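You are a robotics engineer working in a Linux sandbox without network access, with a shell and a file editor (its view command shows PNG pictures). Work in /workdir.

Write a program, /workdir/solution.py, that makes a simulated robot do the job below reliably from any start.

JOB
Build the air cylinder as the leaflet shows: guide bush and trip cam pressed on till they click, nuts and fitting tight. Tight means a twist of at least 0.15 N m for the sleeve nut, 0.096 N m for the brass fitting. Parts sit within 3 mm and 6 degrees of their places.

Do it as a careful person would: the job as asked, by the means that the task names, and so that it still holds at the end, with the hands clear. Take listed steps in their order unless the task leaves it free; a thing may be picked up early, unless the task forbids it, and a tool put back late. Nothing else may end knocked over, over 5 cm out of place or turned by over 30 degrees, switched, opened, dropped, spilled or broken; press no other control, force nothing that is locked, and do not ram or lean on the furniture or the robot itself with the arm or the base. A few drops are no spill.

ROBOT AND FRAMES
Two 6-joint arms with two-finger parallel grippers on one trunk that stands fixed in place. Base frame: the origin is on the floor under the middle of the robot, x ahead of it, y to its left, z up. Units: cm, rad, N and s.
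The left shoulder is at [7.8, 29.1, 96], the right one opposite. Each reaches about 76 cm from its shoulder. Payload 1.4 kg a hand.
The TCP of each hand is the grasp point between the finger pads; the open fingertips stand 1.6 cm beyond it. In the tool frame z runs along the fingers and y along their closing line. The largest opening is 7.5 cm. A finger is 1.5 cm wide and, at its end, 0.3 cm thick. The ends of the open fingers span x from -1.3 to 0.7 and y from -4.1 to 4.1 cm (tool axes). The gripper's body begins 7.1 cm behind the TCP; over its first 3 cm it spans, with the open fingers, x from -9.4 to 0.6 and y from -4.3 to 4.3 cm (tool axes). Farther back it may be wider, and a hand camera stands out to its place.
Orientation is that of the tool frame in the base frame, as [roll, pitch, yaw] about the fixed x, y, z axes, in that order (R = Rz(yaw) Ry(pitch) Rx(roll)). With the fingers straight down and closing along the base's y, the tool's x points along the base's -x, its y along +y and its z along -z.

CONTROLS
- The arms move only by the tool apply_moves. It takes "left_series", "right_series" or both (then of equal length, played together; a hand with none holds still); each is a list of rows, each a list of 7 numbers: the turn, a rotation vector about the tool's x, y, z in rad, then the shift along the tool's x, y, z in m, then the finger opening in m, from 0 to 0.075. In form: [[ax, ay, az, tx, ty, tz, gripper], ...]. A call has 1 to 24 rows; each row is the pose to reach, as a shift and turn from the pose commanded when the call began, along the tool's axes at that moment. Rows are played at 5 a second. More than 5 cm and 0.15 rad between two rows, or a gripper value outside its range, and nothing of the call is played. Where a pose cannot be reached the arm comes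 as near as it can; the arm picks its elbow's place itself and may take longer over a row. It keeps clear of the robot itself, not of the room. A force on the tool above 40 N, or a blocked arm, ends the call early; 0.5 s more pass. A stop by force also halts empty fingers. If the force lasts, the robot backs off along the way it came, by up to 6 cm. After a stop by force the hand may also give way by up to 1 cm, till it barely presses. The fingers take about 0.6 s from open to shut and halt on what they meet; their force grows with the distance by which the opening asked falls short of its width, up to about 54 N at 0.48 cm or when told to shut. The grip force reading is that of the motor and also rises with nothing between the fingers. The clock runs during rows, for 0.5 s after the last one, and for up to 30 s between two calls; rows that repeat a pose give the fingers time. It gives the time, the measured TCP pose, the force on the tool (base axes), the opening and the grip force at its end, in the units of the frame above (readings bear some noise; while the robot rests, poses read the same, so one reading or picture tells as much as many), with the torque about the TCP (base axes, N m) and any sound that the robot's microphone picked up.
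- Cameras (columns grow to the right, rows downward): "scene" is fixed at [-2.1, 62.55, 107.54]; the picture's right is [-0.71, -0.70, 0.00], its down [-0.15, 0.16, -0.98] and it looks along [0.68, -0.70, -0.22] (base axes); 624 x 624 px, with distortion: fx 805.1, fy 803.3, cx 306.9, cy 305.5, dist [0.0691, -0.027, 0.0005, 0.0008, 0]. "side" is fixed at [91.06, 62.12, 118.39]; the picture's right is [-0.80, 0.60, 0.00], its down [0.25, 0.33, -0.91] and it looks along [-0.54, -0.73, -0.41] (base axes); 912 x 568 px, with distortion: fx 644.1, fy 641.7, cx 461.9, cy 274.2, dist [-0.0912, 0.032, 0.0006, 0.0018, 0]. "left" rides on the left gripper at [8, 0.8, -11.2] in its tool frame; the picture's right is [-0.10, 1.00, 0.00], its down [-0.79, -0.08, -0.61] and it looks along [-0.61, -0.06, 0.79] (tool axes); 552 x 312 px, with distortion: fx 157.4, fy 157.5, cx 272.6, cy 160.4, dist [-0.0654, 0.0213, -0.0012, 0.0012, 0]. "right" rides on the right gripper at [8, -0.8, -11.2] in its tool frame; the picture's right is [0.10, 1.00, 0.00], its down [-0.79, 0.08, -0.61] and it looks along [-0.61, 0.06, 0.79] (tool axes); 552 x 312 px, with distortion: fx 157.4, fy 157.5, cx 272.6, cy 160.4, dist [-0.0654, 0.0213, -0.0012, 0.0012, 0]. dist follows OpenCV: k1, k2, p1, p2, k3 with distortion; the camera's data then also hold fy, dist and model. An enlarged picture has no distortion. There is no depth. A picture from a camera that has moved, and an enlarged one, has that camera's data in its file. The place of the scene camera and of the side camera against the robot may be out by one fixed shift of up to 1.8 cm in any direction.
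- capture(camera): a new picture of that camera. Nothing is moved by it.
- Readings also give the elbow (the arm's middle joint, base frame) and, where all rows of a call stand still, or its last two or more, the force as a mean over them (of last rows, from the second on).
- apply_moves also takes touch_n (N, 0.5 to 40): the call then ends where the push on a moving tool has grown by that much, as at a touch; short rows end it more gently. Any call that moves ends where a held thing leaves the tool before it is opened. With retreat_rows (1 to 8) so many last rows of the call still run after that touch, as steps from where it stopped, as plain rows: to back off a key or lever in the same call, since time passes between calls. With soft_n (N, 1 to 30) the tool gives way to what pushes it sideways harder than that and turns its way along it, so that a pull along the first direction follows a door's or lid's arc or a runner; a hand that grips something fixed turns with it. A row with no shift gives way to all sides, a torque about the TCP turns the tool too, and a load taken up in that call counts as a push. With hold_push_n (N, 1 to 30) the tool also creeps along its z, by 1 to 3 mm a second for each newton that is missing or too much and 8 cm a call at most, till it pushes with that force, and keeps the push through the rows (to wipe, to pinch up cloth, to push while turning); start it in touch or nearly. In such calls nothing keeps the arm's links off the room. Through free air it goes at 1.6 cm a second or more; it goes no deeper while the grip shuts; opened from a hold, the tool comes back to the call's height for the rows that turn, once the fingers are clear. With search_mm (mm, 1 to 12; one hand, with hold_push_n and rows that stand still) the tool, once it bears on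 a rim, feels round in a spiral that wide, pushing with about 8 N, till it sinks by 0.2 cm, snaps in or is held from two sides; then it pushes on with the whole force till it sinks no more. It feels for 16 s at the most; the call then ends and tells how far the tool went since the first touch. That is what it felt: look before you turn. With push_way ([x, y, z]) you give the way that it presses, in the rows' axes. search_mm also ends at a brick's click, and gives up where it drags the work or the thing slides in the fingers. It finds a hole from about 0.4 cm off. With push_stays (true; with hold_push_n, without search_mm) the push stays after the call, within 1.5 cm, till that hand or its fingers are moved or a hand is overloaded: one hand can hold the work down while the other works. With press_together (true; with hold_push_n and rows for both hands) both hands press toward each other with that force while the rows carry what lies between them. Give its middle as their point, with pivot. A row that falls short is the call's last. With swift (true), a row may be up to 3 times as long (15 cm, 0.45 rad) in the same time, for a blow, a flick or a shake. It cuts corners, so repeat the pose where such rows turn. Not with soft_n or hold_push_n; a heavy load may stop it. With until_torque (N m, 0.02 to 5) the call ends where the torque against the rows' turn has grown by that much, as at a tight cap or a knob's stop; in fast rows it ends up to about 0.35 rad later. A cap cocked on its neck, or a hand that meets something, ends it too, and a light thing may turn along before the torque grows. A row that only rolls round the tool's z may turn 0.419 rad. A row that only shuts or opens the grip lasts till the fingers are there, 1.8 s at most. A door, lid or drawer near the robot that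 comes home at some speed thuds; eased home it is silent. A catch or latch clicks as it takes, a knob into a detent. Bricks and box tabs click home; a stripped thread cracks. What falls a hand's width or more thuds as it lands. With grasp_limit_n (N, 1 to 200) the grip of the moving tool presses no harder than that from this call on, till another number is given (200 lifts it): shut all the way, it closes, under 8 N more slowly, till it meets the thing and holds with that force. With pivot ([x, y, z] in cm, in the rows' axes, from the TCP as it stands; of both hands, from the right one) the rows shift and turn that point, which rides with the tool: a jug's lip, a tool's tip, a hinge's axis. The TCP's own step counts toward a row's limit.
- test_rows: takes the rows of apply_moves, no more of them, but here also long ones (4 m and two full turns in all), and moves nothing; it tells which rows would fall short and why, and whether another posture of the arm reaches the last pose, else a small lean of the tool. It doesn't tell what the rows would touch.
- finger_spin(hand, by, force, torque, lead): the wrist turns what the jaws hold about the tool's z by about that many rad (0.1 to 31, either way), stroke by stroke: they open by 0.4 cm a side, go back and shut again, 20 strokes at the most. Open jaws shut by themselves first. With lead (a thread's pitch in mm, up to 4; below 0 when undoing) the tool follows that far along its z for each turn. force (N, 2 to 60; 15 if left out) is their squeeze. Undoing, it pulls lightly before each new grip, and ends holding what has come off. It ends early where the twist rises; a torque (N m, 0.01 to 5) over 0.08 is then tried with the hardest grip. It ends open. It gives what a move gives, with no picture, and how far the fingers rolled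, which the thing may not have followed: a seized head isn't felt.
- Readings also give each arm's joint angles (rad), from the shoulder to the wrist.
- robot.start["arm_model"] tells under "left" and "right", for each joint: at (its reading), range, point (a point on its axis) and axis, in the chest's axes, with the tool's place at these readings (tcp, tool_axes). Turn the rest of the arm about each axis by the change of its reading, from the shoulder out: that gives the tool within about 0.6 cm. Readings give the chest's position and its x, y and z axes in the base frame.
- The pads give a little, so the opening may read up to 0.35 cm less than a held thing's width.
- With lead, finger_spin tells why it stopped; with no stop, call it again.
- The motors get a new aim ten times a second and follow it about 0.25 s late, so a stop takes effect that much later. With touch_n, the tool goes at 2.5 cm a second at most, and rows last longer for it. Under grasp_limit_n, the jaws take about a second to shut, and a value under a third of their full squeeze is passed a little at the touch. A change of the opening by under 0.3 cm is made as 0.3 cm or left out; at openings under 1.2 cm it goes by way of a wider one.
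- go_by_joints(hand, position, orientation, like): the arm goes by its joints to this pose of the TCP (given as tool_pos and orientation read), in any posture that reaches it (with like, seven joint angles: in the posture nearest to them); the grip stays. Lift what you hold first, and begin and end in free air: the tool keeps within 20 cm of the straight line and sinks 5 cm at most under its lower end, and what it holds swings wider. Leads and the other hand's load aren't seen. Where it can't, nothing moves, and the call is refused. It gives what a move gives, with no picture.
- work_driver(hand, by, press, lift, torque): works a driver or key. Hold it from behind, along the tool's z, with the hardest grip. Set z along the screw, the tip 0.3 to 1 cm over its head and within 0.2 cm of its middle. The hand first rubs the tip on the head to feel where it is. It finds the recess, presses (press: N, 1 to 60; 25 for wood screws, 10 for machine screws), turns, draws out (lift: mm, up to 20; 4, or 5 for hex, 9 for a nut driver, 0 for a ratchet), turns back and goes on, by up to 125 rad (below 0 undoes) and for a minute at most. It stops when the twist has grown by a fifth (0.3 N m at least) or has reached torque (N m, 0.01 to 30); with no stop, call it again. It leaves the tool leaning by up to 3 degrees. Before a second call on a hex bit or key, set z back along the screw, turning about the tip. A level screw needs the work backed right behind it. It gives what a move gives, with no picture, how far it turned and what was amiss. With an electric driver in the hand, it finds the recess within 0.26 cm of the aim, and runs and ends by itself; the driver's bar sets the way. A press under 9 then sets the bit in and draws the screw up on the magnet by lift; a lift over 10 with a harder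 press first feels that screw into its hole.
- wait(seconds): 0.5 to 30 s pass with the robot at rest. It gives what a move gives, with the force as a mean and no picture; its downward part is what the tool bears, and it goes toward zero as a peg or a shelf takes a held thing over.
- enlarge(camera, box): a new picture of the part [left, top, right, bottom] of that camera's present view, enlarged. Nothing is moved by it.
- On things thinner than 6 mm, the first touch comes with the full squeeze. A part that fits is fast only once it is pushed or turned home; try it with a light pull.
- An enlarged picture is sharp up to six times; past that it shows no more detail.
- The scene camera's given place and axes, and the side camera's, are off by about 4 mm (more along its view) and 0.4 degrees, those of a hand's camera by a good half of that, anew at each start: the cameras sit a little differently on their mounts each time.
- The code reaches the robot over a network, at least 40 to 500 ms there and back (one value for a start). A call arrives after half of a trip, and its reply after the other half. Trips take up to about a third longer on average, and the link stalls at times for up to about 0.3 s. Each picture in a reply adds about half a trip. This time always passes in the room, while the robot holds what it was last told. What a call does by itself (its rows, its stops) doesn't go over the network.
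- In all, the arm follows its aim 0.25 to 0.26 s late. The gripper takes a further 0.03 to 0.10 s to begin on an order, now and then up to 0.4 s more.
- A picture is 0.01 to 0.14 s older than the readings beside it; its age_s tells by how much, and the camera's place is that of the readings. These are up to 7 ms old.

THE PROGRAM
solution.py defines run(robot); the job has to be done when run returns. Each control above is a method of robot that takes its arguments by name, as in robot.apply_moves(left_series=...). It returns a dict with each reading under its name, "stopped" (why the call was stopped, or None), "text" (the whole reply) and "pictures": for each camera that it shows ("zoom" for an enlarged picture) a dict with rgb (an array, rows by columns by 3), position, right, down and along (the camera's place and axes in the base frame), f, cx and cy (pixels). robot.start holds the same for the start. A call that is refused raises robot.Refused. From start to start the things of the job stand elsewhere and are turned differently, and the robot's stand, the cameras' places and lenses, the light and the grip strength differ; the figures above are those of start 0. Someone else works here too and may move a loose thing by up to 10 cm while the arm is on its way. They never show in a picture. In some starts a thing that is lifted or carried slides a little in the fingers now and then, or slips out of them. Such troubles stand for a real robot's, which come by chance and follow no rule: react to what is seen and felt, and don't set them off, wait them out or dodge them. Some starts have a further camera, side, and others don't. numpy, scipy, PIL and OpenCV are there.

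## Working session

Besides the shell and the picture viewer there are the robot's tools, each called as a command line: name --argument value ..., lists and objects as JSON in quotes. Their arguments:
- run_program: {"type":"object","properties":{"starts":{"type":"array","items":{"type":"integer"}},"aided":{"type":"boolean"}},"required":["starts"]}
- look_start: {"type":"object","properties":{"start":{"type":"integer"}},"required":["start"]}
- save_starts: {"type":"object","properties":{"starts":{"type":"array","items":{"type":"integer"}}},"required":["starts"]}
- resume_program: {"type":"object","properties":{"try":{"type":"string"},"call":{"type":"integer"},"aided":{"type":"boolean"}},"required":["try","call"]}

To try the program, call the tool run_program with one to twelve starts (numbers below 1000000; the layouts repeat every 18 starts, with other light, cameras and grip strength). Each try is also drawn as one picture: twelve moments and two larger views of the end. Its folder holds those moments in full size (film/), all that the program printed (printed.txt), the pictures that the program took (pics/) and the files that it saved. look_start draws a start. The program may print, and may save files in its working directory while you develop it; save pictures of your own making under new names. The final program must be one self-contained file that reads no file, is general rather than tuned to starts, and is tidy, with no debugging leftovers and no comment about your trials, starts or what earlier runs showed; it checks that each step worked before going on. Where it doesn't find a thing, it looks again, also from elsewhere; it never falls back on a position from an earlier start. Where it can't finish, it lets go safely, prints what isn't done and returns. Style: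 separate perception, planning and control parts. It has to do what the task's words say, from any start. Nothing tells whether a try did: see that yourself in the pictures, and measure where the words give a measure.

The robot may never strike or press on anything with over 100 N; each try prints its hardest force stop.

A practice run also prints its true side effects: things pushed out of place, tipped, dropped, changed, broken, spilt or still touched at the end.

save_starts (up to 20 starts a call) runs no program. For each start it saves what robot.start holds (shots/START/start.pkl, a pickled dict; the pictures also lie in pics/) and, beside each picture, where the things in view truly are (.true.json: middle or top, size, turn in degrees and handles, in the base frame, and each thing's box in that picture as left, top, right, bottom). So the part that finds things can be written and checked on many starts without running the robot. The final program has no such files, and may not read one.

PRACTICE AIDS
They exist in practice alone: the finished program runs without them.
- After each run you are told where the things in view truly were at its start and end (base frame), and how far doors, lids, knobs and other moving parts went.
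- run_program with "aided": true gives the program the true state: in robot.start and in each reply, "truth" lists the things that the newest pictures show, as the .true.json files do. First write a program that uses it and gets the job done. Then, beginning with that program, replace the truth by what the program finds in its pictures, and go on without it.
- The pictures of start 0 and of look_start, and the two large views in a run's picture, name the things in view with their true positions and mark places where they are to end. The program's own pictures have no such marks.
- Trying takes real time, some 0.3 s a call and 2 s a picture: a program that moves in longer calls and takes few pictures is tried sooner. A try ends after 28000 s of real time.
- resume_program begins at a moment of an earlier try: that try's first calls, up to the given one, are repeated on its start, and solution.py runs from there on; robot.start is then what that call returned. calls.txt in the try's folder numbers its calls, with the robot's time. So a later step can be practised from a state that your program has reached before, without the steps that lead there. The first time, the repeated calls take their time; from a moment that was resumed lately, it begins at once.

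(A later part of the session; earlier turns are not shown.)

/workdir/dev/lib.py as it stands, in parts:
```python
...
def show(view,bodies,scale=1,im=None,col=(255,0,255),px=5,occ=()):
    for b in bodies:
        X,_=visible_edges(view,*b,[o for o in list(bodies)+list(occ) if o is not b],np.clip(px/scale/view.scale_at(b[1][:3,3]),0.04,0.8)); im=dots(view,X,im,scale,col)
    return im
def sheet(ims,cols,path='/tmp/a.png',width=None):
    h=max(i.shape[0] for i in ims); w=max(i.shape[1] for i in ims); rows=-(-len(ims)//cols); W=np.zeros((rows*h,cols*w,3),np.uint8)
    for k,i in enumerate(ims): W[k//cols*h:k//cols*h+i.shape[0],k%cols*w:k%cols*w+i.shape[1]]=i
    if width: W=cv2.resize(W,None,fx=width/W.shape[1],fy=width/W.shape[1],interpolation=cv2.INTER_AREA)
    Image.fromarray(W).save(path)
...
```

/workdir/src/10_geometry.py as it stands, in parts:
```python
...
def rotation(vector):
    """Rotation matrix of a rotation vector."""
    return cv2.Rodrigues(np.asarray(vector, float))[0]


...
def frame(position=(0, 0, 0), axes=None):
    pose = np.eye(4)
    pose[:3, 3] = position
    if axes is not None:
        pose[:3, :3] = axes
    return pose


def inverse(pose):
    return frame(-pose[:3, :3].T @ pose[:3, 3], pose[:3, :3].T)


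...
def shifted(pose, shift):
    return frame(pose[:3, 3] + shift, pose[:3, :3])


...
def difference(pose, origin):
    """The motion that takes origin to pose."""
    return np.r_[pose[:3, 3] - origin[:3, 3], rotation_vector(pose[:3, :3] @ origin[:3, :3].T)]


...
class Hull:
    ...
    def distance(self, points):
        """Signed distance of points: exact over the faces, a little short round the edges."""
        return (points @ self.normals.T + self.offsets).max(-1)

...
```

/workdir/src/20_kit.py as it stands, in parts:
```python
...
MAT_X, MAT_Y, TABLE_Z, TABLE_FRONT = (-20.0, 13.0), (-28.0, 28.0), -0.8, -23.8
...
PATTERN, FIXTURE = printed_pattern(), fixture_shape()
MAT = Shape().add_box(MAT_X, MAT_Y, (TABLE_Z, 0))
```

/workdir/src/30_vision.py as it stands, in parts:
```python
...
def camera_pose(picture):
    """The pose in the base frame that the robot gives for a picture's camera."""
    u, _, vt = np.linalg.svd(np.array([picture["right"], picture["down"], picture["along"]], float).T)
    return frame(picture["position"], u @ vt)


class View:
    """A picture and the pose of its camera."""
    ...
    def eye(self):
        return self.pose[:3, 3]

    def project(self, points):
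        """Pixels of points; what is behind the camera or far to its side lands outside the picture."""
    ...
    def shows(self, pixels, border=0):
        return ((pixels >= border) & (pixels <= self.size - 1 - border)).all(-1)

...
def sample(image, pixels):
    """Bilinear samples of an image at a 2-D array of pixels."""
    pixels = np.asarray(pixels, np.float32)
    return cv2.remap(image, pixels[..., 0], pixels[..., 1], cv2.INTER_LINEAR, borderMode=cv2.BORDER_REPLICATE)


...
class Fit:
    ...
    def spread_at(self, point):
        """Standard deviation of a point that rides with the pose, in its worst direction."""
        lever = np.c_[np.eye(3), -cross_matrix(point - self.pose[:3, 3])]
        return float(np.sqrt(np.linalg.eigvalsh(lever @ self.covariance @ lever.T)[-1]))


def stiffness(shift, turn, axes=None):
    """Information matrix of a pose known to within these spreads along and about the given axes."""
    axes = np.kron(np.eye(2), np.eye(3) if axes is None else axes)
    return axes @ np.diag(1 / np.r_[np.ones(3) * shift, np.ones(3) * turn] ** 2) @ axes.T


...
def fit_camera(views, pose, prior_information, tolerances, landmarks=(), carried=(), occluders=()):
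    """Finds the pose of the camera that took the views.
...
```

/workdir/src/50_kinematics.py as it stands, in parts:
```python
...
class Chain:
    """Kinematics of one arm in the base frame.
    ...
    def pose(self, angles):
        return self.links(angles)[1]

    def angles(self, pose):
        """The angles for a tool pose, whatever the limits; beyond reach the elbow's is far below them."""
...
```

run_program --starts '[9,10,11]' --aided true

```text
start 9: the program ran to its end; ended at 219 s after 190 calls; force stops 0; side effects: none; picture: runs/006_start9/film.png
truly, at the start (base frame, cm): buffer ring middle [50.9, 9.8, 75.3], turned -170.0 degrees; cylinder barrel middle [60.1, 4.6, 79.0], turned -12.0 degrees; rodded piston middle [59.1, -4.1, 81.0], turned 144.0 degrees; return spring middle [32.1, 23.2, 77.8], turned 107.0 degrees; front cap middle [37.6, 10.6, 76.4], turned 104.0 degrees; nylon washer middle [36.6, 3.8, 75.9], turned -90.0 degrees; nylon washer middle [36.6, -1.4, 75.9], turned -90.0 degrees; nylon washer middle [36.6, -6.6, 75.9], turned -90.0 degrees; nylon washer middle [36.6, -11.8, 75.9], turned -90.0 degrees; guide bush middle [32.2, 18.5, 75.7], turned -113.0 degrees; sleeve nut middle [34.6, -25.9, 75.9], turned -114.0 degrees; sleeve nut middle [61.3, -15.9, 75.9], turned 88.0 degrees; sleeve nut middle [31.4, 4.8, 75.9], turned 170.0 degrees; sleeve nut middle [30.1, -11.7, 75.8], turned 22.0 degrees; trip cam middle [38.6, -16.6, 76.0], turned 33.0 degrees; brass fitting middle [45.3, -18.5, 75.7], turned -143.0 degrees
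truly, at the end (base frame, cm): buffer ring middle [50.9, 9.8, 75.3], turned -170.0 degrees; cylinder barrel middle [60.1, 4.6, 79.0], turned -12.0 degrees; rodded piston middle [59.1, -4.1, 81.0], turned 144.0 degrees; return spring middle [32.1, 23.2, 77.8], turned 107.0 degrees; front cap middle [37.6, 10.6, 76.4], turned 104.0 degrees; nylon washer middle [36.6, 3.8, 75.9], turned -90.0 degrees; nylon washer middle [36.6, -1.4, 75.9], turned -90.0 degrees; nylon washer middle [36.6, -6.6, 75.9], turned -90.0 degrees; nylon washer middle [36.6, -11.8, 75.9], turned -90.0 degrees; guide bush middle [32.2, 18.5, 75.7], turned -113.0 degrees; sleeve nut middle [34.6, -25.9, 75.9], turned -114.0 degrees; sleeve nut middle [61.3, -15.9, 75.9], turned 88.0 degrees; sleeve nut middle [31.4, 4.8, 75.9], turned 170.0 degrees; sleeve nut middle [30.1, -11.7, 75.8], turned 22.0 degrees; trip cam middle [38.6, -16.6, 76.0], turned 33.0 degrees; brass fitting middle [45.3, -18.5, 75.7], turned -143.0 degrees
{'base': array([ 5.99, 30.01, 96.03]), 'offset': np.float64(2.0008498194507243), 'upper': 26.39755670511951, 'fore': 25.218542781056957, 'crank': np.float64(0.24008079604330845), 'neck': 7.3983997285896566, 'tcp': array([4.40004309e+00, 1.73525255e-03, 1.66327797e+01]), 'low': array([-3.01942, -1.53589,  0.03491, -1.53589, -1.53589, -2.05949]), 'high': array([2.58309, 2.05949, 3.05433, 1.53589, 1.53589, 2.05949])} [-0.50395367  0.2097012   1.6149514   1.32187781 -0.00480435 -0.50455159] [0.504, 0.209, 0.0, 1.614, 1.323, 1.576, 0.503]
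{'base': array([  5.99, -29.99,  96.03]), 'offset': np.float64(2.0056171120121573), 'upper': 26.39352382687844, 'fore': 25.22142343326403, 'crank': np.float64(0.24046975291023753), 'neck': 7.399816594138356, 'tcp': array([4.40339477e+00, 5.02878583e-03, 1.66335403e+01]), 'low': array([-2.58309, -1.53589,  0.03491, -1.53589, -1.53589, -2.05949]), 'high': array([3.01942, 2.05949, 3.05433, 1.53589, 1.53589, 2.05949])} [ 0.5662098   0.31824433  1.47470054  1.34174781 -0.00344289  0.56261584] [0.565, 0.318, 0.0, 1.477, 1.342, 1.567, 0.562]

start 10: the program ran to its end; ended at 293 s after 190 calls; force stops 0; side effects: none; picture: runs/006_start10/film.png
truly, at the start (base frame, cm): buffer ring middle [26.3, 22.9, 75.3], turned -67.0 degrees; cylinder barrel middle [47.7, 20.5, 79.0], turned 51.0 degrees; rodded piston middle [55.2, 12.4, 81.0], turned -20.0 degrees; return spring middle [25.0, 17.5, 77.8], turned 151.0 degrees; front cap middle [54.3, 0.0, 76.4], turned -88.0 degrees; nylon washer middle [31.6, 3.8, 75.9], turned -90.0 degrees; nylon washer middle [31.6, -1.4, 75.9], turned -90.0 degrees; nylon washer middle [31.6, -6.6, 75.9], turned -90.0 degrees; nylon washer middle [31.6, -11.8, 75.9], turned -90.0 degrees; guide bush middle [26.6, -1.0, 75.7], turned -6.0 degrees; sleeve nut middle [30.7, -29.4, 75.9], turned -12.0 degrees; sleeve nut middle [26.5, -10.0, 75.9], turned 90.0 degrees; sleeve nut middle [44.0, -20.8, 75.9], turned -54.0 degrees; sleeve nut middle [26.3, -24.6, 75.9], turned -157.0 degrees; trip cam middle [52.7, -7.5, 76.0], turned 52.0 degrees; brass fitting middle [53.0, -18.3, 75.7], turned 149.0 degrees
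truly, at the end (base frame, cm): buffer ring middle [26.3, 22.9, 75.3], turned -67.0 degrees; cylinder barrel middle [47.7, 20.5, 79.0], turned 51.0 degrees; rodded piston middle [55.2, 12.4, 81.0], turned -20.0 degrees; return spring middle [25.0, 17.5, 77.8], turned 151.0 degrees; front cap middle [54.3, 0.0, 76.4], turned -88.0 degrees; nylon washer middle [31.6, 3.8, 75.9], turned -90.0 degrees; nylon washer middle [31.6, -1.4, 75.9], turned -90.0 degrees; nylon washer middle [31.6, -6.6, 75.9], turned -90.0 degrees; nylon washer middle [31.6, -11.8, 75.9], turned -90.0 degrees; guide bush middle [26.6, -1.0, 75.7], turned -6.0 degrees; sleeve nut middle [30.7, -29.4, 75.9], turned -12.0 degrees; sleeve nut middle [26.5, -10.0, 75.9], turned 90.0 degrees; sleeve nut middle [44.0, -20.8, 75.9], turned -54.0 degrees; sleeve nut middle [26.3, -24.6, 75.9], turned -157.0 degrees; trip cam middle [52.7, -7.5, 76.0], turned 52.0 degrees; brass fitting middle [53.0, -18.3, 75.7], turned 149.0 degrees
{'base': array([ 5.99, 30.  , 96.  ]), 'offset': np.float64(1.996997746617659), 'upper': 26.399486737434877, 'fore': 25.228345169669765, 'crank': np.float64(0.24011677126581432), 'neck': 7.398167482376482, 'tcp': array([4.40227725e+00, 5.67180953e-03, 1.66344173e+01]), 'low': array([-3.01942, -1.53589,  0.03491, -1.53589, -1.53589, -2.05949]), 'high': array([2.58309, 2.05949, 3.05433, 1.53589, 1.53589, 2.05949])} [-5.09808003e-01  2.19188769e-01  1.60070389e+00  1.31917775e+00
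  4.18128474e-04 -5.08214284e-01] [0.51, 0.218, 0.0, 1.6, 1.319, 1.571, 0.508]
{'base': array([  5.99, -30.  ,  96.  ]), 'offset': np.float64(2.0012496096179495), 'upper': 26.398066217054613, 'fore': 25.226450404287952, 'crank': np.float64(0.24024949744427504), 'neck': 7.403457786400298, 'tcp': array([ 4.39789623e+00, -7.06993903e-03,  1.66310993e+01]), 'low': array([-2.58309, -1.53589,  0.03491, -1.53589, -1.53589, -2.05949]), 'high': array([3.01942, 2.05949, 3.05433, 1.53589, 1.53589, 2.05949])} [ 0.69854188  0.16227507  1.47793948  1.49792456 -0.00570405  0.69496237] [0.7, 0.162, 0.0, 1.478, 1.497, 1.566, 0.695]

start 11: the program ran to its end; ended at 224 s after 190 calls; force stops 0; side effects: none; picture: runs/006_start11/film.png
truly, at the start (base frame, cm): buffer ring middle [45.0, 22.7, 75.3], turned -72.0 degrees; cylinder barrel middle [48.2, 12.7, 79.0], turned -68.0 degrees; rodded piston middle [60.2, 10.5, 81.0], turned 162.0 degrees; return spring middle [36.5, 15.8, 77.8], turned 153.0 degrees; front cap middle [63.6, 0.4, 76.4], turned 95.0 degrees; nylon washer middle [41.6, 3.8, 75.9], turned -90.0 degrees; nylon washer middle [41.6, -1.4, 75.9], turned -90.0 degrees; nylon washer middle [41.6, -6.6, 75.9], turned -90.0 degrees; nylon washer middle [41.6, -11.8, 75.9], turned -90.0 degrees; guide bush middle [61.1, 19.1, 75.7], turned -129.0 degrees; sleeve nut middle [37.6, 2.3, 75.9], turned 7.0 degrees; sleeve nut middle [36.0, -21.0, 75.9], turned 92.0 degrees; sleeve nut middle [31.8, -4.5, 75.5], turned -150.0 degrees; sleeve nut middle [61.1, -17.4, 75.9], turned 0.0 degrees; trip cam middle [36.0, -13.4, 76.0], turned -112.0 degrees; brass fitting middle [57.3, -22.4, 75.7], turned 146.0 degrees
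truly, at the end (base frame, cm): buffer ring middle [45.0, 22.7, 75.3], turned -72.0 degrees; cylinder barrel middle [48.2, 12.7, 79.0], turned -68.0 degrees; rodded piston middle [60.2, 10.5, 81.0], turned 162.0 degrees; return spring middle [36.5, 15.8, 77.8], turned 153.0 degrees; front cap middle [63.6, 0.4, 76.4], turned 95.0 degrees; nylon washer middle [41.6, 3.8, 75.9], turned -90.0 degrees; nylon washer middle [41.6, -1.4, 75.9], turned -90.0 degrees; nylon washer middle [41.6, -6.6, 75.9], turned -90.0 degrees; nylon washer middle [41.6, -11.8, 75.9], turned -90.0 degrees; guide bush middle [61.1, 19.1, 75.7], turned -129.0 degrees; sleeve nut middle [37.6, 2.3, 75.9], turned 7.0 degrees; sleeve nut middle [36.0, -21.0, 75.9], turned 92.0 degrees; sleeve nut middle [31.8, -4.5, 75.5], turned -150.0 degrees; sleeve nut middle [61.1, -17.4, 75.9], turned 0.0 degrees; trip cam middle [36.0, -13.4, 76.0], turned -112.0 degrees; brass fitting middle [57.3, -22.4, 75.7], turned 146.0 degrees
{'base': array([ 6.  , 30.02, 95.99]), 'offset': np.float64(1.9946177578664062), 'upper': 26.40279341281903, 'fore': 25.222753616526486, 'crank': np.float64(0.23988884085853068), 'neck': 7.399677864954763, 'tcp': array([4.39683007e+00, 1.11553463e-03, 1.66250487e+01]), 'low': array([-3.01942, -1.53589,  0.03491, -1.53589, -1.53589, -2.05949]), 'high': array([2.58309, 2.05949, 3.05433, 1.53589, 1.53589, 2.05949])} [-4.57985337e-01  1.38887203e-01  1.51563473e+00  1.48994319e+00
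  9.56482962e-04 -4.56390698e-01] [0.456, 0.138, 0.0, 1.517, 1.489, 1.569, 0.454]
{'base': array([  6.  , -29.98,  95.99]), 'offset': np.float64(1.9981241202678088), 'upper': 26.404849933298237, 'fore': 25.222836874546843, 'crank': np.float64(0.239945563573422), 'neck': 7.394612033434327, 'tcp': array([4.40050010e+00, 3.14256567e-03, 1.66324872e+01]), 'low': array([-2.58309, -1.53589,  0.03491, -1.53589, -1.53589, -2.05949]), 'high': array([3.01942, 2.05949, 3.05433, 1.53589, 1.53589, 2.05949])} [ 0.54884895  0.29040976  1.51011897  1.33814901 -0.00477296  0.54826325] [0.55, 0.29, 0.0, 1.511, 1.337, 1.566, 0.55]
```

```bash
cd /workdir && cat >> src/30_vision.py <<'EOF'


def mat_likeness(view):
    """A blurred picture of how green each pixel is, from 0 to 1."""
    red, green, blue = np.log(cv2.GaussianBlur(view.rgb.astype(np.float32), (0, 0), 1.0) + 8).transpose(2, 0, 1)
    greenness = np.minimum((green - red) / 0.25, (green - blue) / 0.06)
    return cv2.GaussianBlur(np.clip(greenness - 0.3, 0, 1).astype(np.float32), (0, 0), 1.5)


def aim_at_mat(view, span):
    """Turns the view's camera by up to span about each axis so that the mat's outline is matched."""
    xs, ys = np.meshgrid(np.arange(MAT_X[0] - 3.2, MAT_X[1] + 4, 1.6), np.arange(MAT_Y[0] - 3.2, MAT_Y[1] + 4, 1.6))
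    points = np.c_[xs.ravel(), ys.ravel(), np.zeros(xs.size)] + [0.5, 0.5, 0]
    on_mat = MAT.hulls[0].distance(points - [0, 0, 0.4]) < 0
    on_plate = (np.abs(points[:, 0]) < 4.7) & (np.abs(points[:, 1]) < 9.1)
    votes = np.where(on_mat & ~on_plate, 1.0, -1.5)
    points[on_plate, 2] = 1.4
    likeness, best = mat_likeness(view), view.pose
    for step, count in ((span / 5, 5), (span / 15, 2)):
        steps = np.arange(-count, count + 1) * step
        poses, scores = [best @ frame(axes=rotation(turn)) for turn in itertools.product(steps, repeat=3)], []
        for view.pose in poses:
            pixels = view.project(points)
            scores.append((sample(likeness, pixels[None])[0] * view.shows(pixels)) @ votes)
        best = poses[int(np.argmax(scores))]
    view.pose = best
    return best
EOF
cat > /tmp/t2.py <<'EOF'
exec(open('/workdir/dev/lib.py').read())
def rpose(r,h): return frame(r[h+'_tool_pos'],Rotation.from_euler('xyz',r[h+'_orientation']).as_matrix())
res={}; ims=[]
for s in (9,10,11):
    o,model,chest,out=pickle.load(open(f'runs/006_start{s}/data.pkl','rb'))
    for i,d in enumerate(out):
        h=d['h']; p=d['p']; T0=shifted(camera_pose(p),-o); v=View(p,T0); t=time.time()
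        T1=aim_at_mat(v,0.15); f=fit_camera([v],T1,stiffness(1.5,0.05),(1.5,1,0.6,0.4,0.2,0.1))
        ch=Chain(model[h],np.array(chest)); Tr=rpose(d['r'],h); mount=inverse(Tr)@camera_pose(p)
        Tt=shifted(f.pose,o)@inverse(mount); dq=ch.angles(Tt)-ch.angles(Tr)
        d.update(T=Tt,Tr=Tr,ch=ch,share=f.share,cam=f.pose,mount=mount,sp=f.spread_at(Tt[:3,3]-o))
        drift=''
        if d['p2'] is not None:
            v2=View(d['p2'],f.pose); f2=fit_camera([v2],f.pose,stiffness(1.5,0.05),(0.4,0.2,0.1)); drift=difference(f2.pose@inverse(mount),f.pose@inverse(mount))[:3]
        if s==9: print(h[0],'%.2f n%d sp %.2f'%(f.share,f.expected,d['sp']),'q',ch.angles(Tr).round(2),'dq',np.degrees(dq).round(1),'dT',(difference(Tt,Tr)*[1,1,1,57,57,57]).round(1),drift)
        if s==9 and i in(0,2,3,5,23,26): ims.append(show(v,[(PATTERN,np.eye(4)),(FIXTURE,np.eye(4))],1.7))
    res[s]=(o,out)
pickle.dump({s:(o,[{k:v for k,v in d.items() if k not in('p','p2','ch')} for d in out]) for s,(o,out) in res.items()},open('dev/armdata.pkl','wb'))
sheet(ims,2)
EOF
python3 /tmp/t2.py
```

```text
l 0.67 n482 sp 0.08 q [-0.38  0.49  1.35  1.06  0.    0.  ] dq [-2.1 -3.1  3.9 -4.6 -2.9 -0.8] dT [ 0.  -0.8  0.5  0.9 -4.5 -0.5] [ 0.01   0.001 -0.01 ]
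l 0.61 n517 sp 0.10 q [-0.46  0.75  0.89  1.48 -0.   -0.11] dq [-2.  -3.6  5.6 -5.7 -2.6 -0.9] dT [ 0.  -0.9 -0.   0.5 -4.4 -1. ] [-0.006  0.008 -0.012]
l 0.67 n242 sp 0.09 q [-0.66  0.59  1.29  0.49  0.    0.  ] dq [-2.2 -2.3  3.3 -4.3 -3.8 -0.3] dT [-0.5 -1.   1.  -0.2 -4.2  0.7] [-0.01   0.011  0.009]
l 0.62 n336 sp 0.08 q [-0.41  0.62  1.24  0.81  0.64  0.87] dq [-2.  -3.7  5.3 -6.1 -3.8 -0.6] dT [-0.2 -0.8  0.5  1.1 -5.   0.3] [-0.014 -0.007  0.026]
l 0.67 n281 sp 0.10 q [-0.79  0.9   0.63  1.12  0.01  0.  ] dq [-2.6 -3.8  6.9 -6.5 -3.9 -0.8] dT [-0.6 -1.4  0.5 -0.4 -4.5  0. ] [-0.002  0.01  -0.003]
l 0.63 n368 sp 0.10 q [-0.31  0.35  1.57  0.69  0.43  0.61] dq [-1.9 -3.3  3.9 -4.8 -3.6 -0.5] dT [-0.1 -0.5  0.7  1.3 -4.6  0.4] 
l 0.65 n299 sp 0.13 q [-0.62  0.35  1.56  0.58  0.01  0.01] dq [-2.5 -2.1  2.3 -3.7 -3.6 -0.6] dT [-0.3 -1.1  1.  -0.1 -4.2  0.2] 
l 0.65 n436 sp 0.11 q [-0.61  0.16  1.67  1.11 -0.33 -1.  ] dq [-2.9 -1.9  1.5 -2.7 -2.8 -1.9] dT [-0.1 -1.2  0.6 -0.4 -4.4 -0.6] 
l 0.70 n244 sp 0.11 q [-0.9   0.58  1.23  0.66  0.01  0.  ] dq [-2.5 -1.3  1.8 -3.9 -3.9 -0.6] dT [-0.5 -1.3  0.8 -1.1 -4.1  0.5] 
l 0.66 n270 sp 0.13 q [-0.96  0.5   1.37  0.74 -0.59 -0.76] dq [-2.3 -0.5  0.3 -2.1 -3.  -1.1] dT [-0.5 -1.3  0.9 -1.3 -3.4  0.1] 
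l 0.66 n392 sp 0.13 q [-0.75  0.29  1.54  0.84 -0.   -0.  ] dq [-2.9 -1.6  1.8 -3.7 -3.7 -1.2] dT [-0.3 -1.3  0.6 -0.6 -4.4 -0.1] 
l 0.67 n362 sp 0.16 q [-0.87  0.06  1.85  0.81 -0.59 -0.89] dq [-3.4 -0.8  0.3 -1.5 -3.7 -2.5] dT [-0.4 -1.4  0.9 -1.2 -4.1  0. ] 
l 0.66 n261 sp 0.11 q [-0.7   0.64  1.11  0.72 -0.01 -0.  ] dq [-2.5 -2.5  3.8 -4.8 -3.9 -0.6] dT [-0.6 -1.2  0.9 -0.4 -4.4  0.4] 
l 0.62 n496 sp 0.12 q [-0.59  0.21  1.72  0.97  0.08  0.31] dq [-2.9 -2.5  2.7 -4.2 -3.3 -1.5] dT [-0.1 -1.   0.4 -0.  -4.8 -0.5] 
l 0.67 n275 sp 0.11 q [-0.82  0.69  1.02  0.86  0.   -0.  ] dq [-2.5 -1.6  2.6 -4.2 -3.8 -0.7] dT [-0.5 -1.4  0.6 -0.6 -4.2  0.2] 
l 0.64 n253 sp 0.13 q [-0.68  0.55  1.25  0.74 -0.24 -0.32] dq [-2.4 -2.   2.6 -3.8 -3.5 -0.7] dT [-0.4 -1.2  0.9 -0.3 -4.1  0.3] 
l 0.64 n469 sp 0.11 q [-0.66  0.67  1.04  1.23 -0.   -0.  ] dq [-2.4 -1.6  2.2 -3.8 -3.  -1.2] dT [-0.1 -1.3  0.3  0.  -4.2 -0.6] 
l 0.66 n332 sp 0.11 q [-0.95  0.74  0.97  1.01 -0.36 -0.67] dq [-2.4 -1.1  1.8 -3.6 -3.1 -1. ] dT [-0.6 -1.5  0.6 -1.4 -3.8 -0.2] 
l 0.65 n397 sp 0.12 q [-0.81  0.47  1.35  0.96 -0.01 -0.  ] dq [-2.7 -1.   1.2 -3.4 -3.4 -1.2] dT [-0.2 -1.5  0.4 -0.6 -4.1 -0.2] 
l 0.68 n442 sp 0.09 q [-0.42  0.51  1.23  1.06  0.12  0.34] dq [-2.  -3.   3.9 -4.7 -3.2 -0.8] dT [ 0.1 -0.7  0.5  0.9 -4.5 -0.1] 
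l 0.66 n345 sp 0.13 q [-0.65  0.19  1.72  0.6   0.01  0.  ] dq [-2.8 -1.9  1.5 -3.1 -3.7 -0.8] dT [-0.3 -1.1  1.  -0.3 -4.2  0.2] 
l 0.68 n274 sp 0.08 q [-0.55  0.87  0.6   1.32 -0.19 -0.48] dq [-2.1 -5.5  8.8 -7.7 -2.9 -0.7] dT [-0.1 -1.2  0.9 -0.4 -5.1 -0.4] 
r 0.56 n512 sp 0.10 q [ 0.61  0.1   1.87  0.76 -0.   -0.  ] dq [-2.   2.7 -2.3  4.6 -0.6 -2. ] dT [-0.1 -1.5 -0.8 -3.   4.1  0.1] [0.042 0.022 0.041]
r 0.65 n278 sp 0.06 q [0.68 0.65 1.14 0.83 0.46 0.67] dq [-1.6  3.1 -3.8  5.2 -0.7 -1.7] dT [ 0.1 -1.6 -1.3 -3.3  4.1  0.2] [ 0.002  0.055 -0.065]
r 0.63 n513 sp 0.08 q [0.18 0.13 1.77 0.83 0.   0.  ] dq [-1.   3.4 -3.4  5.  -0.5 -0.7] dT [-0.4 -0.6 -0.7 -0.7  4.9 -0.1] [0.02  0.004 0.006]
r 0.60 n330 sp 0.11 q [0.77 0.16 1.78 0.68 0.61 0.77] dq [-2.   2.4 -1.6  3.2 -1.  -2.5] dT [ 0.3 -1.5 -1.2 -3.8  3.9  0.3] [-0.033 -0.033 -0.034]
r 0.35 n442 sp 0.09 q [0.5  0.93 0.51 1.36 0.   0.01] dq [   1.2   10.6 -100.3   18.5    4.1   -1.3] dT [ -1.1  -0.9  -1.1 -10.5   9.9   1.6] [ 0.185 -0.087 -0.044]
r 0.59 n492 sp 0.10 q [ 0.08  0.12  1.83  0.91 -0.4  -0.94] dq [-1.1  4.  -8.8  5.  -0.5 -0.8] dT [ 2.1 -0.4  1.9  0.3 -0.2 -0.2] 
r 0.56 n500 sp 0.08 q [ 0.57  0.69  0.97  1.3  -0.   -0.  ] dq [-1.4  4.6 -6.8  7.4 -0.2 -1.4] dT [-0.1 -1.3 -0.3 -2.7  4.3  0. ] 
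r 0.60 n368 sp 0.09 q [ 0.48  0.28  1.64  0.56 -0.2  -0.25] dq [-1.4  3.5 -3.7  5.9 -0.7 -1.5] dT [-0.1 -1.2 -1.4 -2.7  4.6  0.2] 
r 0.60 n497 sp 0.06 q [ 0.38  0.82  0.78  1.34 -0.   -0.  ] dq [-0.9  6.3 -9.9  9.3 -0.3 -1. ] dT [-0.6 -1.  -0.6 -1.9  5.3  0.1] 
r 0.56 n508 sp 0.12 q [ 0.17 -0.07  1.97  0.93 -0.29 -0.73] dq [-1.3  3.5 -2.6  4.1 -0.5 -1.3] dT [-0.4 -0.6 -0.6 -0.6  4.6  0. ] 
r 0.63 n347 sp 0.07 q [ 0.68  0.79  0.88  1.01 -0.01 -0.  ] dq [-1.4  3.8 -5.5  6.9 -0.3 -1.6] dT [-0.  -1.7 -1.1 -3.5  3.8  0.2] 
r 0.60 n515 sp 0.10 q [ 0.23  0.23  1.69  1.1  -0.01 -0.03] dq [-1.1  3.4 -4.   5.4 -0.2 -0.9] dT [-0.4 -0.7  0.1 -1.   4.7 -0.1] 
r 0.59 n455 sp 0.08 q [ 0.54 -0.13  2.19  0.32  0.    0.  ] dq [-2.   2.8 -1.4  3.5 -1.1 -1.8] dT [-0.1 -1.3 -1.6 -2.8  4.1  0.1] 
r 0.51 n497 sp 0.10 q [ 0.68  0.4   1.48  1.06 -0.05 -0.25] dq [-2.3  3.4 -4.2  6.3 -0.3 -2.1] dT [ 0.3 -1.8 -0.3 -3.4  4.2 -0.2] 
r 0.57 n438 sp 0.08 q [0.67 0.27 1.72 0.64 0.   0.  ] dq [-2.   3.  -2.9  5.4 -0.9 -2.1] dT [ 0.1 -1.6 -1.1 -3.4  4.2  0.3] 
r 0.58 n498 sp 0.08 q [0.77 0.82 0.82 1.25 0.22 0.73] dq [-1.6  3.7 -5.2  6.4 -0.1 -1.6] dT [ 0.1 -1.8 -0.8 -3.7  3.6 -0. ] 
r 0.62 n446 sp 0.06 q [ 0.24  0.02  2.02  0.44 -0.    0.  ] dq [-1.1  3.2 -2.6  4.3 -0.7 -0.8] dT [-0.3 -0.7 -1.2 -1.1  4.8 -0. ] 
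r 0.55 n402 sp 0.08 q [ 0.83  0.54  1.14  1.25 -0.16 -0.64] dq [-1.8  2.9 -3.1  5.7  0.4 -2. ] dT [ 0.3 -1.9 -0.7 -4.2  3.   0.1] 
r 0.55 n506 sp 0.12 q [ 0.66  0.27  1.64  0.9  -0.   -0.  ] dq [-1.8  2.9 -2.9  5.2 -0.4 -2. ] dT [-0.  -1.6 -0.7 -3.3  4.1  0.2] 
r 0.58 n399 sp 0.09 q [0.2  0.15 1.72 1.22 0.07 0.92] dq [-0.5  3.4 -3.4  4.5 -0.3 -0.5] dT [-0.3 -0.3 -0.1 -0.5  4.4  0. ] 
r 0.62 n332 sp 0.07 q [ 0.26  0.39  1.43  0.76 -0.    0.  ] dq [-1.   3.5 -4.2  5.7 -0.5 -0.8] dT [-0.4 -0.9 -1.1 -1.2  4.9 -0.1] 
r 0.70 n387 sp 0.05 q [ 0.73  0.63  1.15  1.21 -0.49 -1.26] dq [-1.8  4.  -5.4  7.5  0.5 -2. ] dT [ 0.4 -1.8 -0.7 -3.9  3.5 -0.1] 
```

View /tmp/a.png

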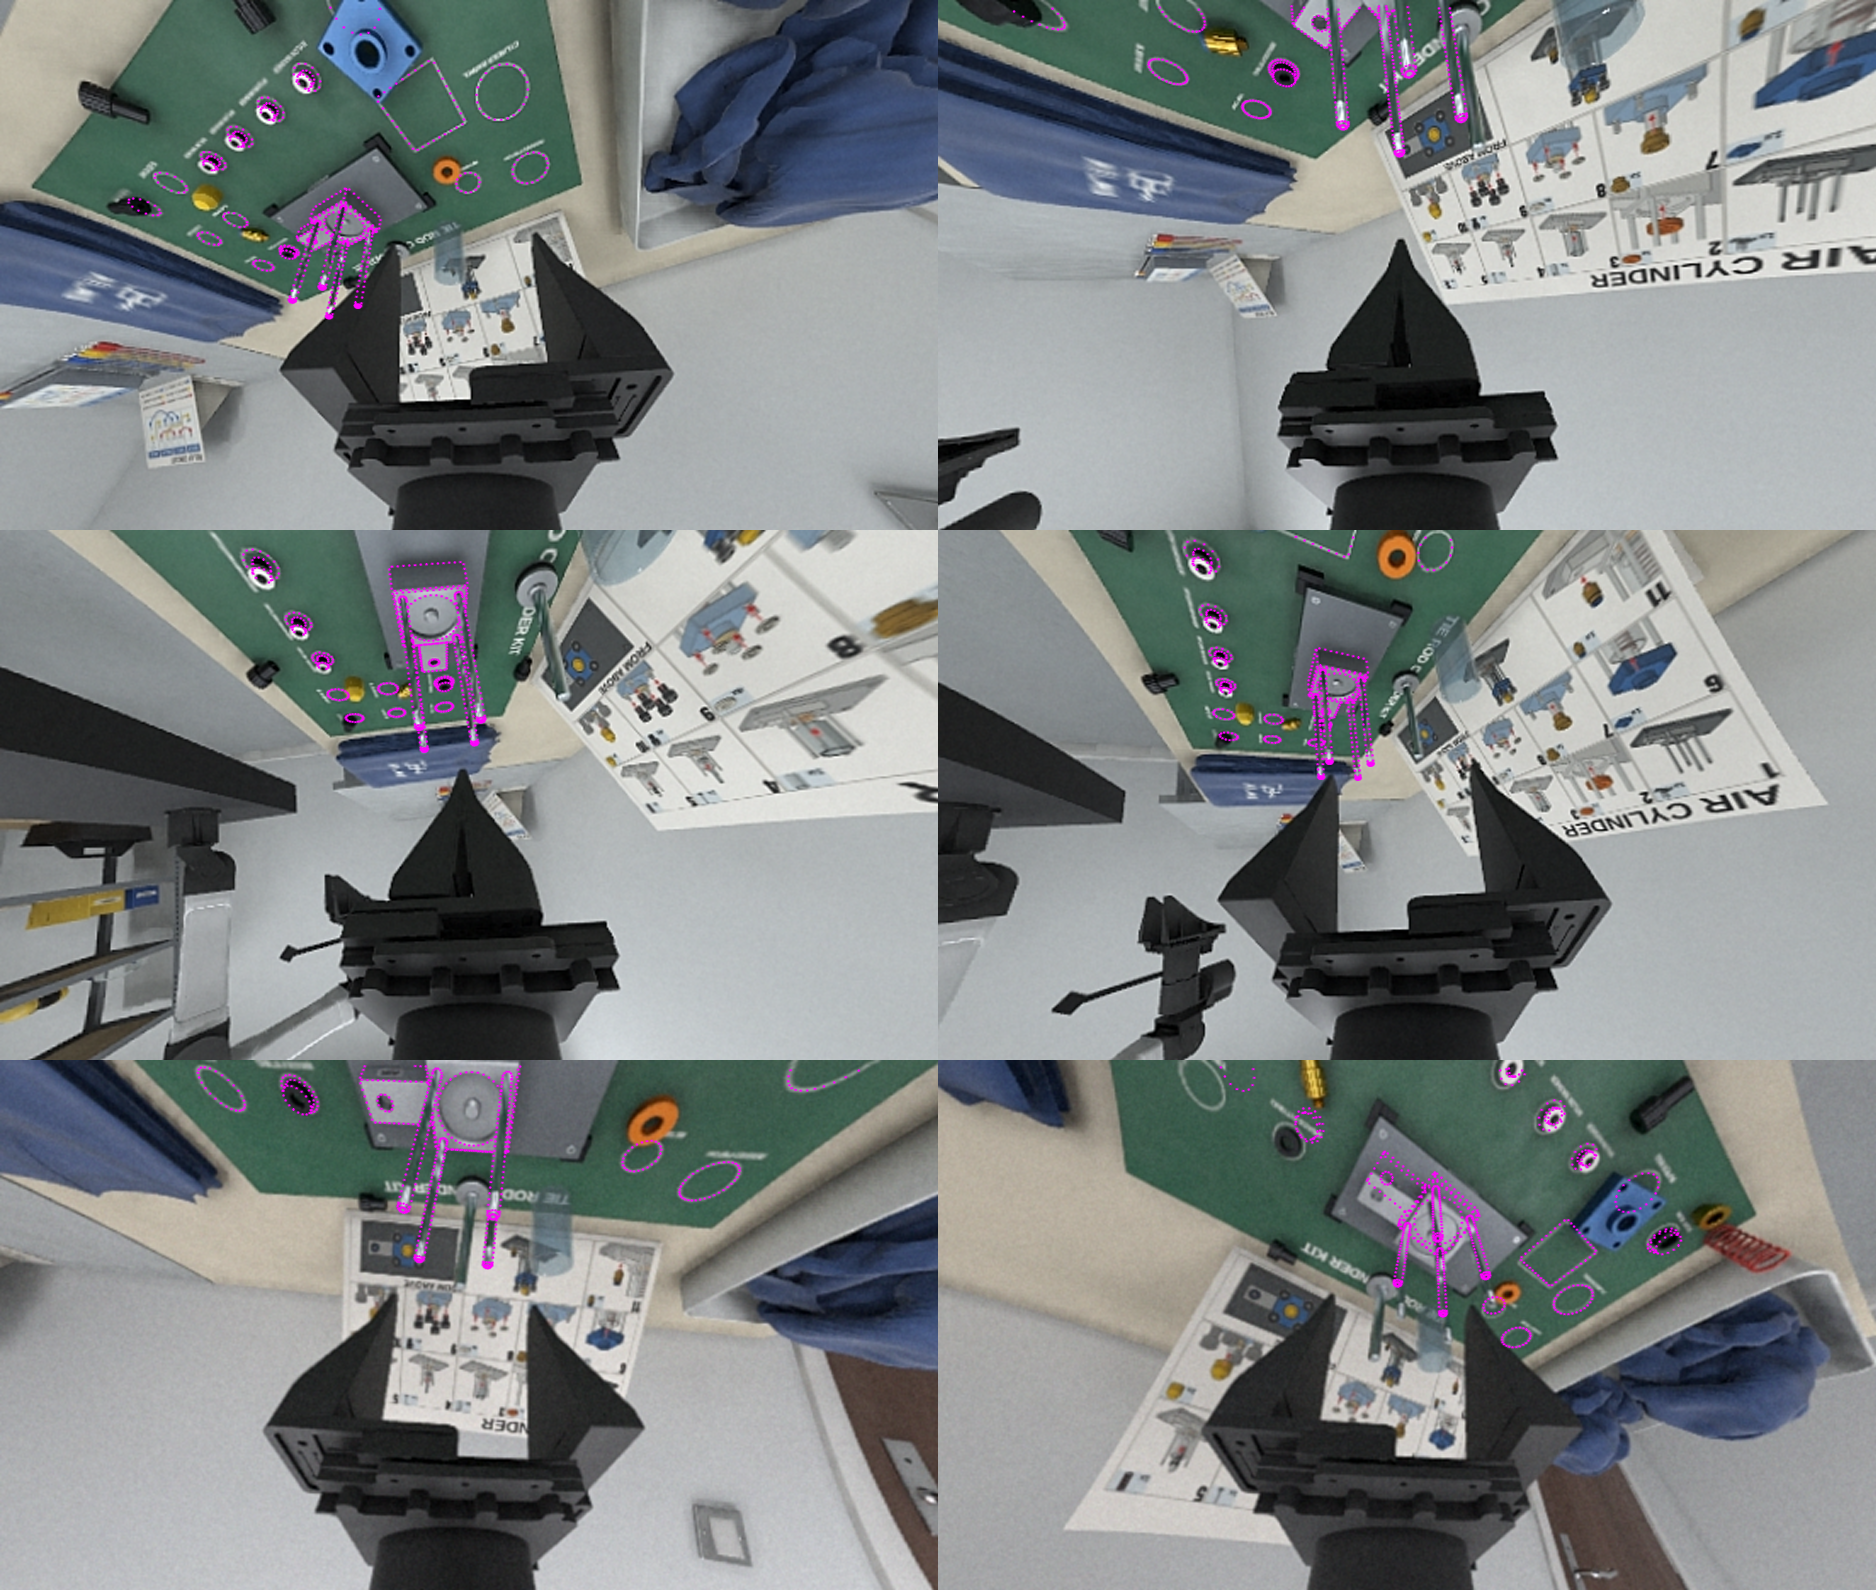

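```bash
cd /workdir; ls; ls src dev; wc -l src/* dev/*.py
```

```text
dev
pics
runs
shots
solution.py
src
start0
dev:
armdata.pkl
calib.py
cams.pkl
cams2.pkl
cams3.pkl
dimfit.py
e1.py
e2.py
e3.py
e4.py
explib.py
fixed.pkl
lib.py
ortho.py

src:
00_head.py
10_geometry.py
20_kit.py
30_vision.py
50_kinematics.py
   14 src/00_head.py
  188 src/10_geometry.py
   46 src/20_kit.py
  233 src/30_vision.py
   73 src/50_kinematics.py
   70 dev/calib.py
   31 dev/dimfit.py
   18 dev/e1.py
   23 dev/e2.py
   26 dev/e3.py
   40 dev/e4.py
   33 dev/explib.py
   25 dev/lib.py
   22 dev/ortho.py
  842 total
```

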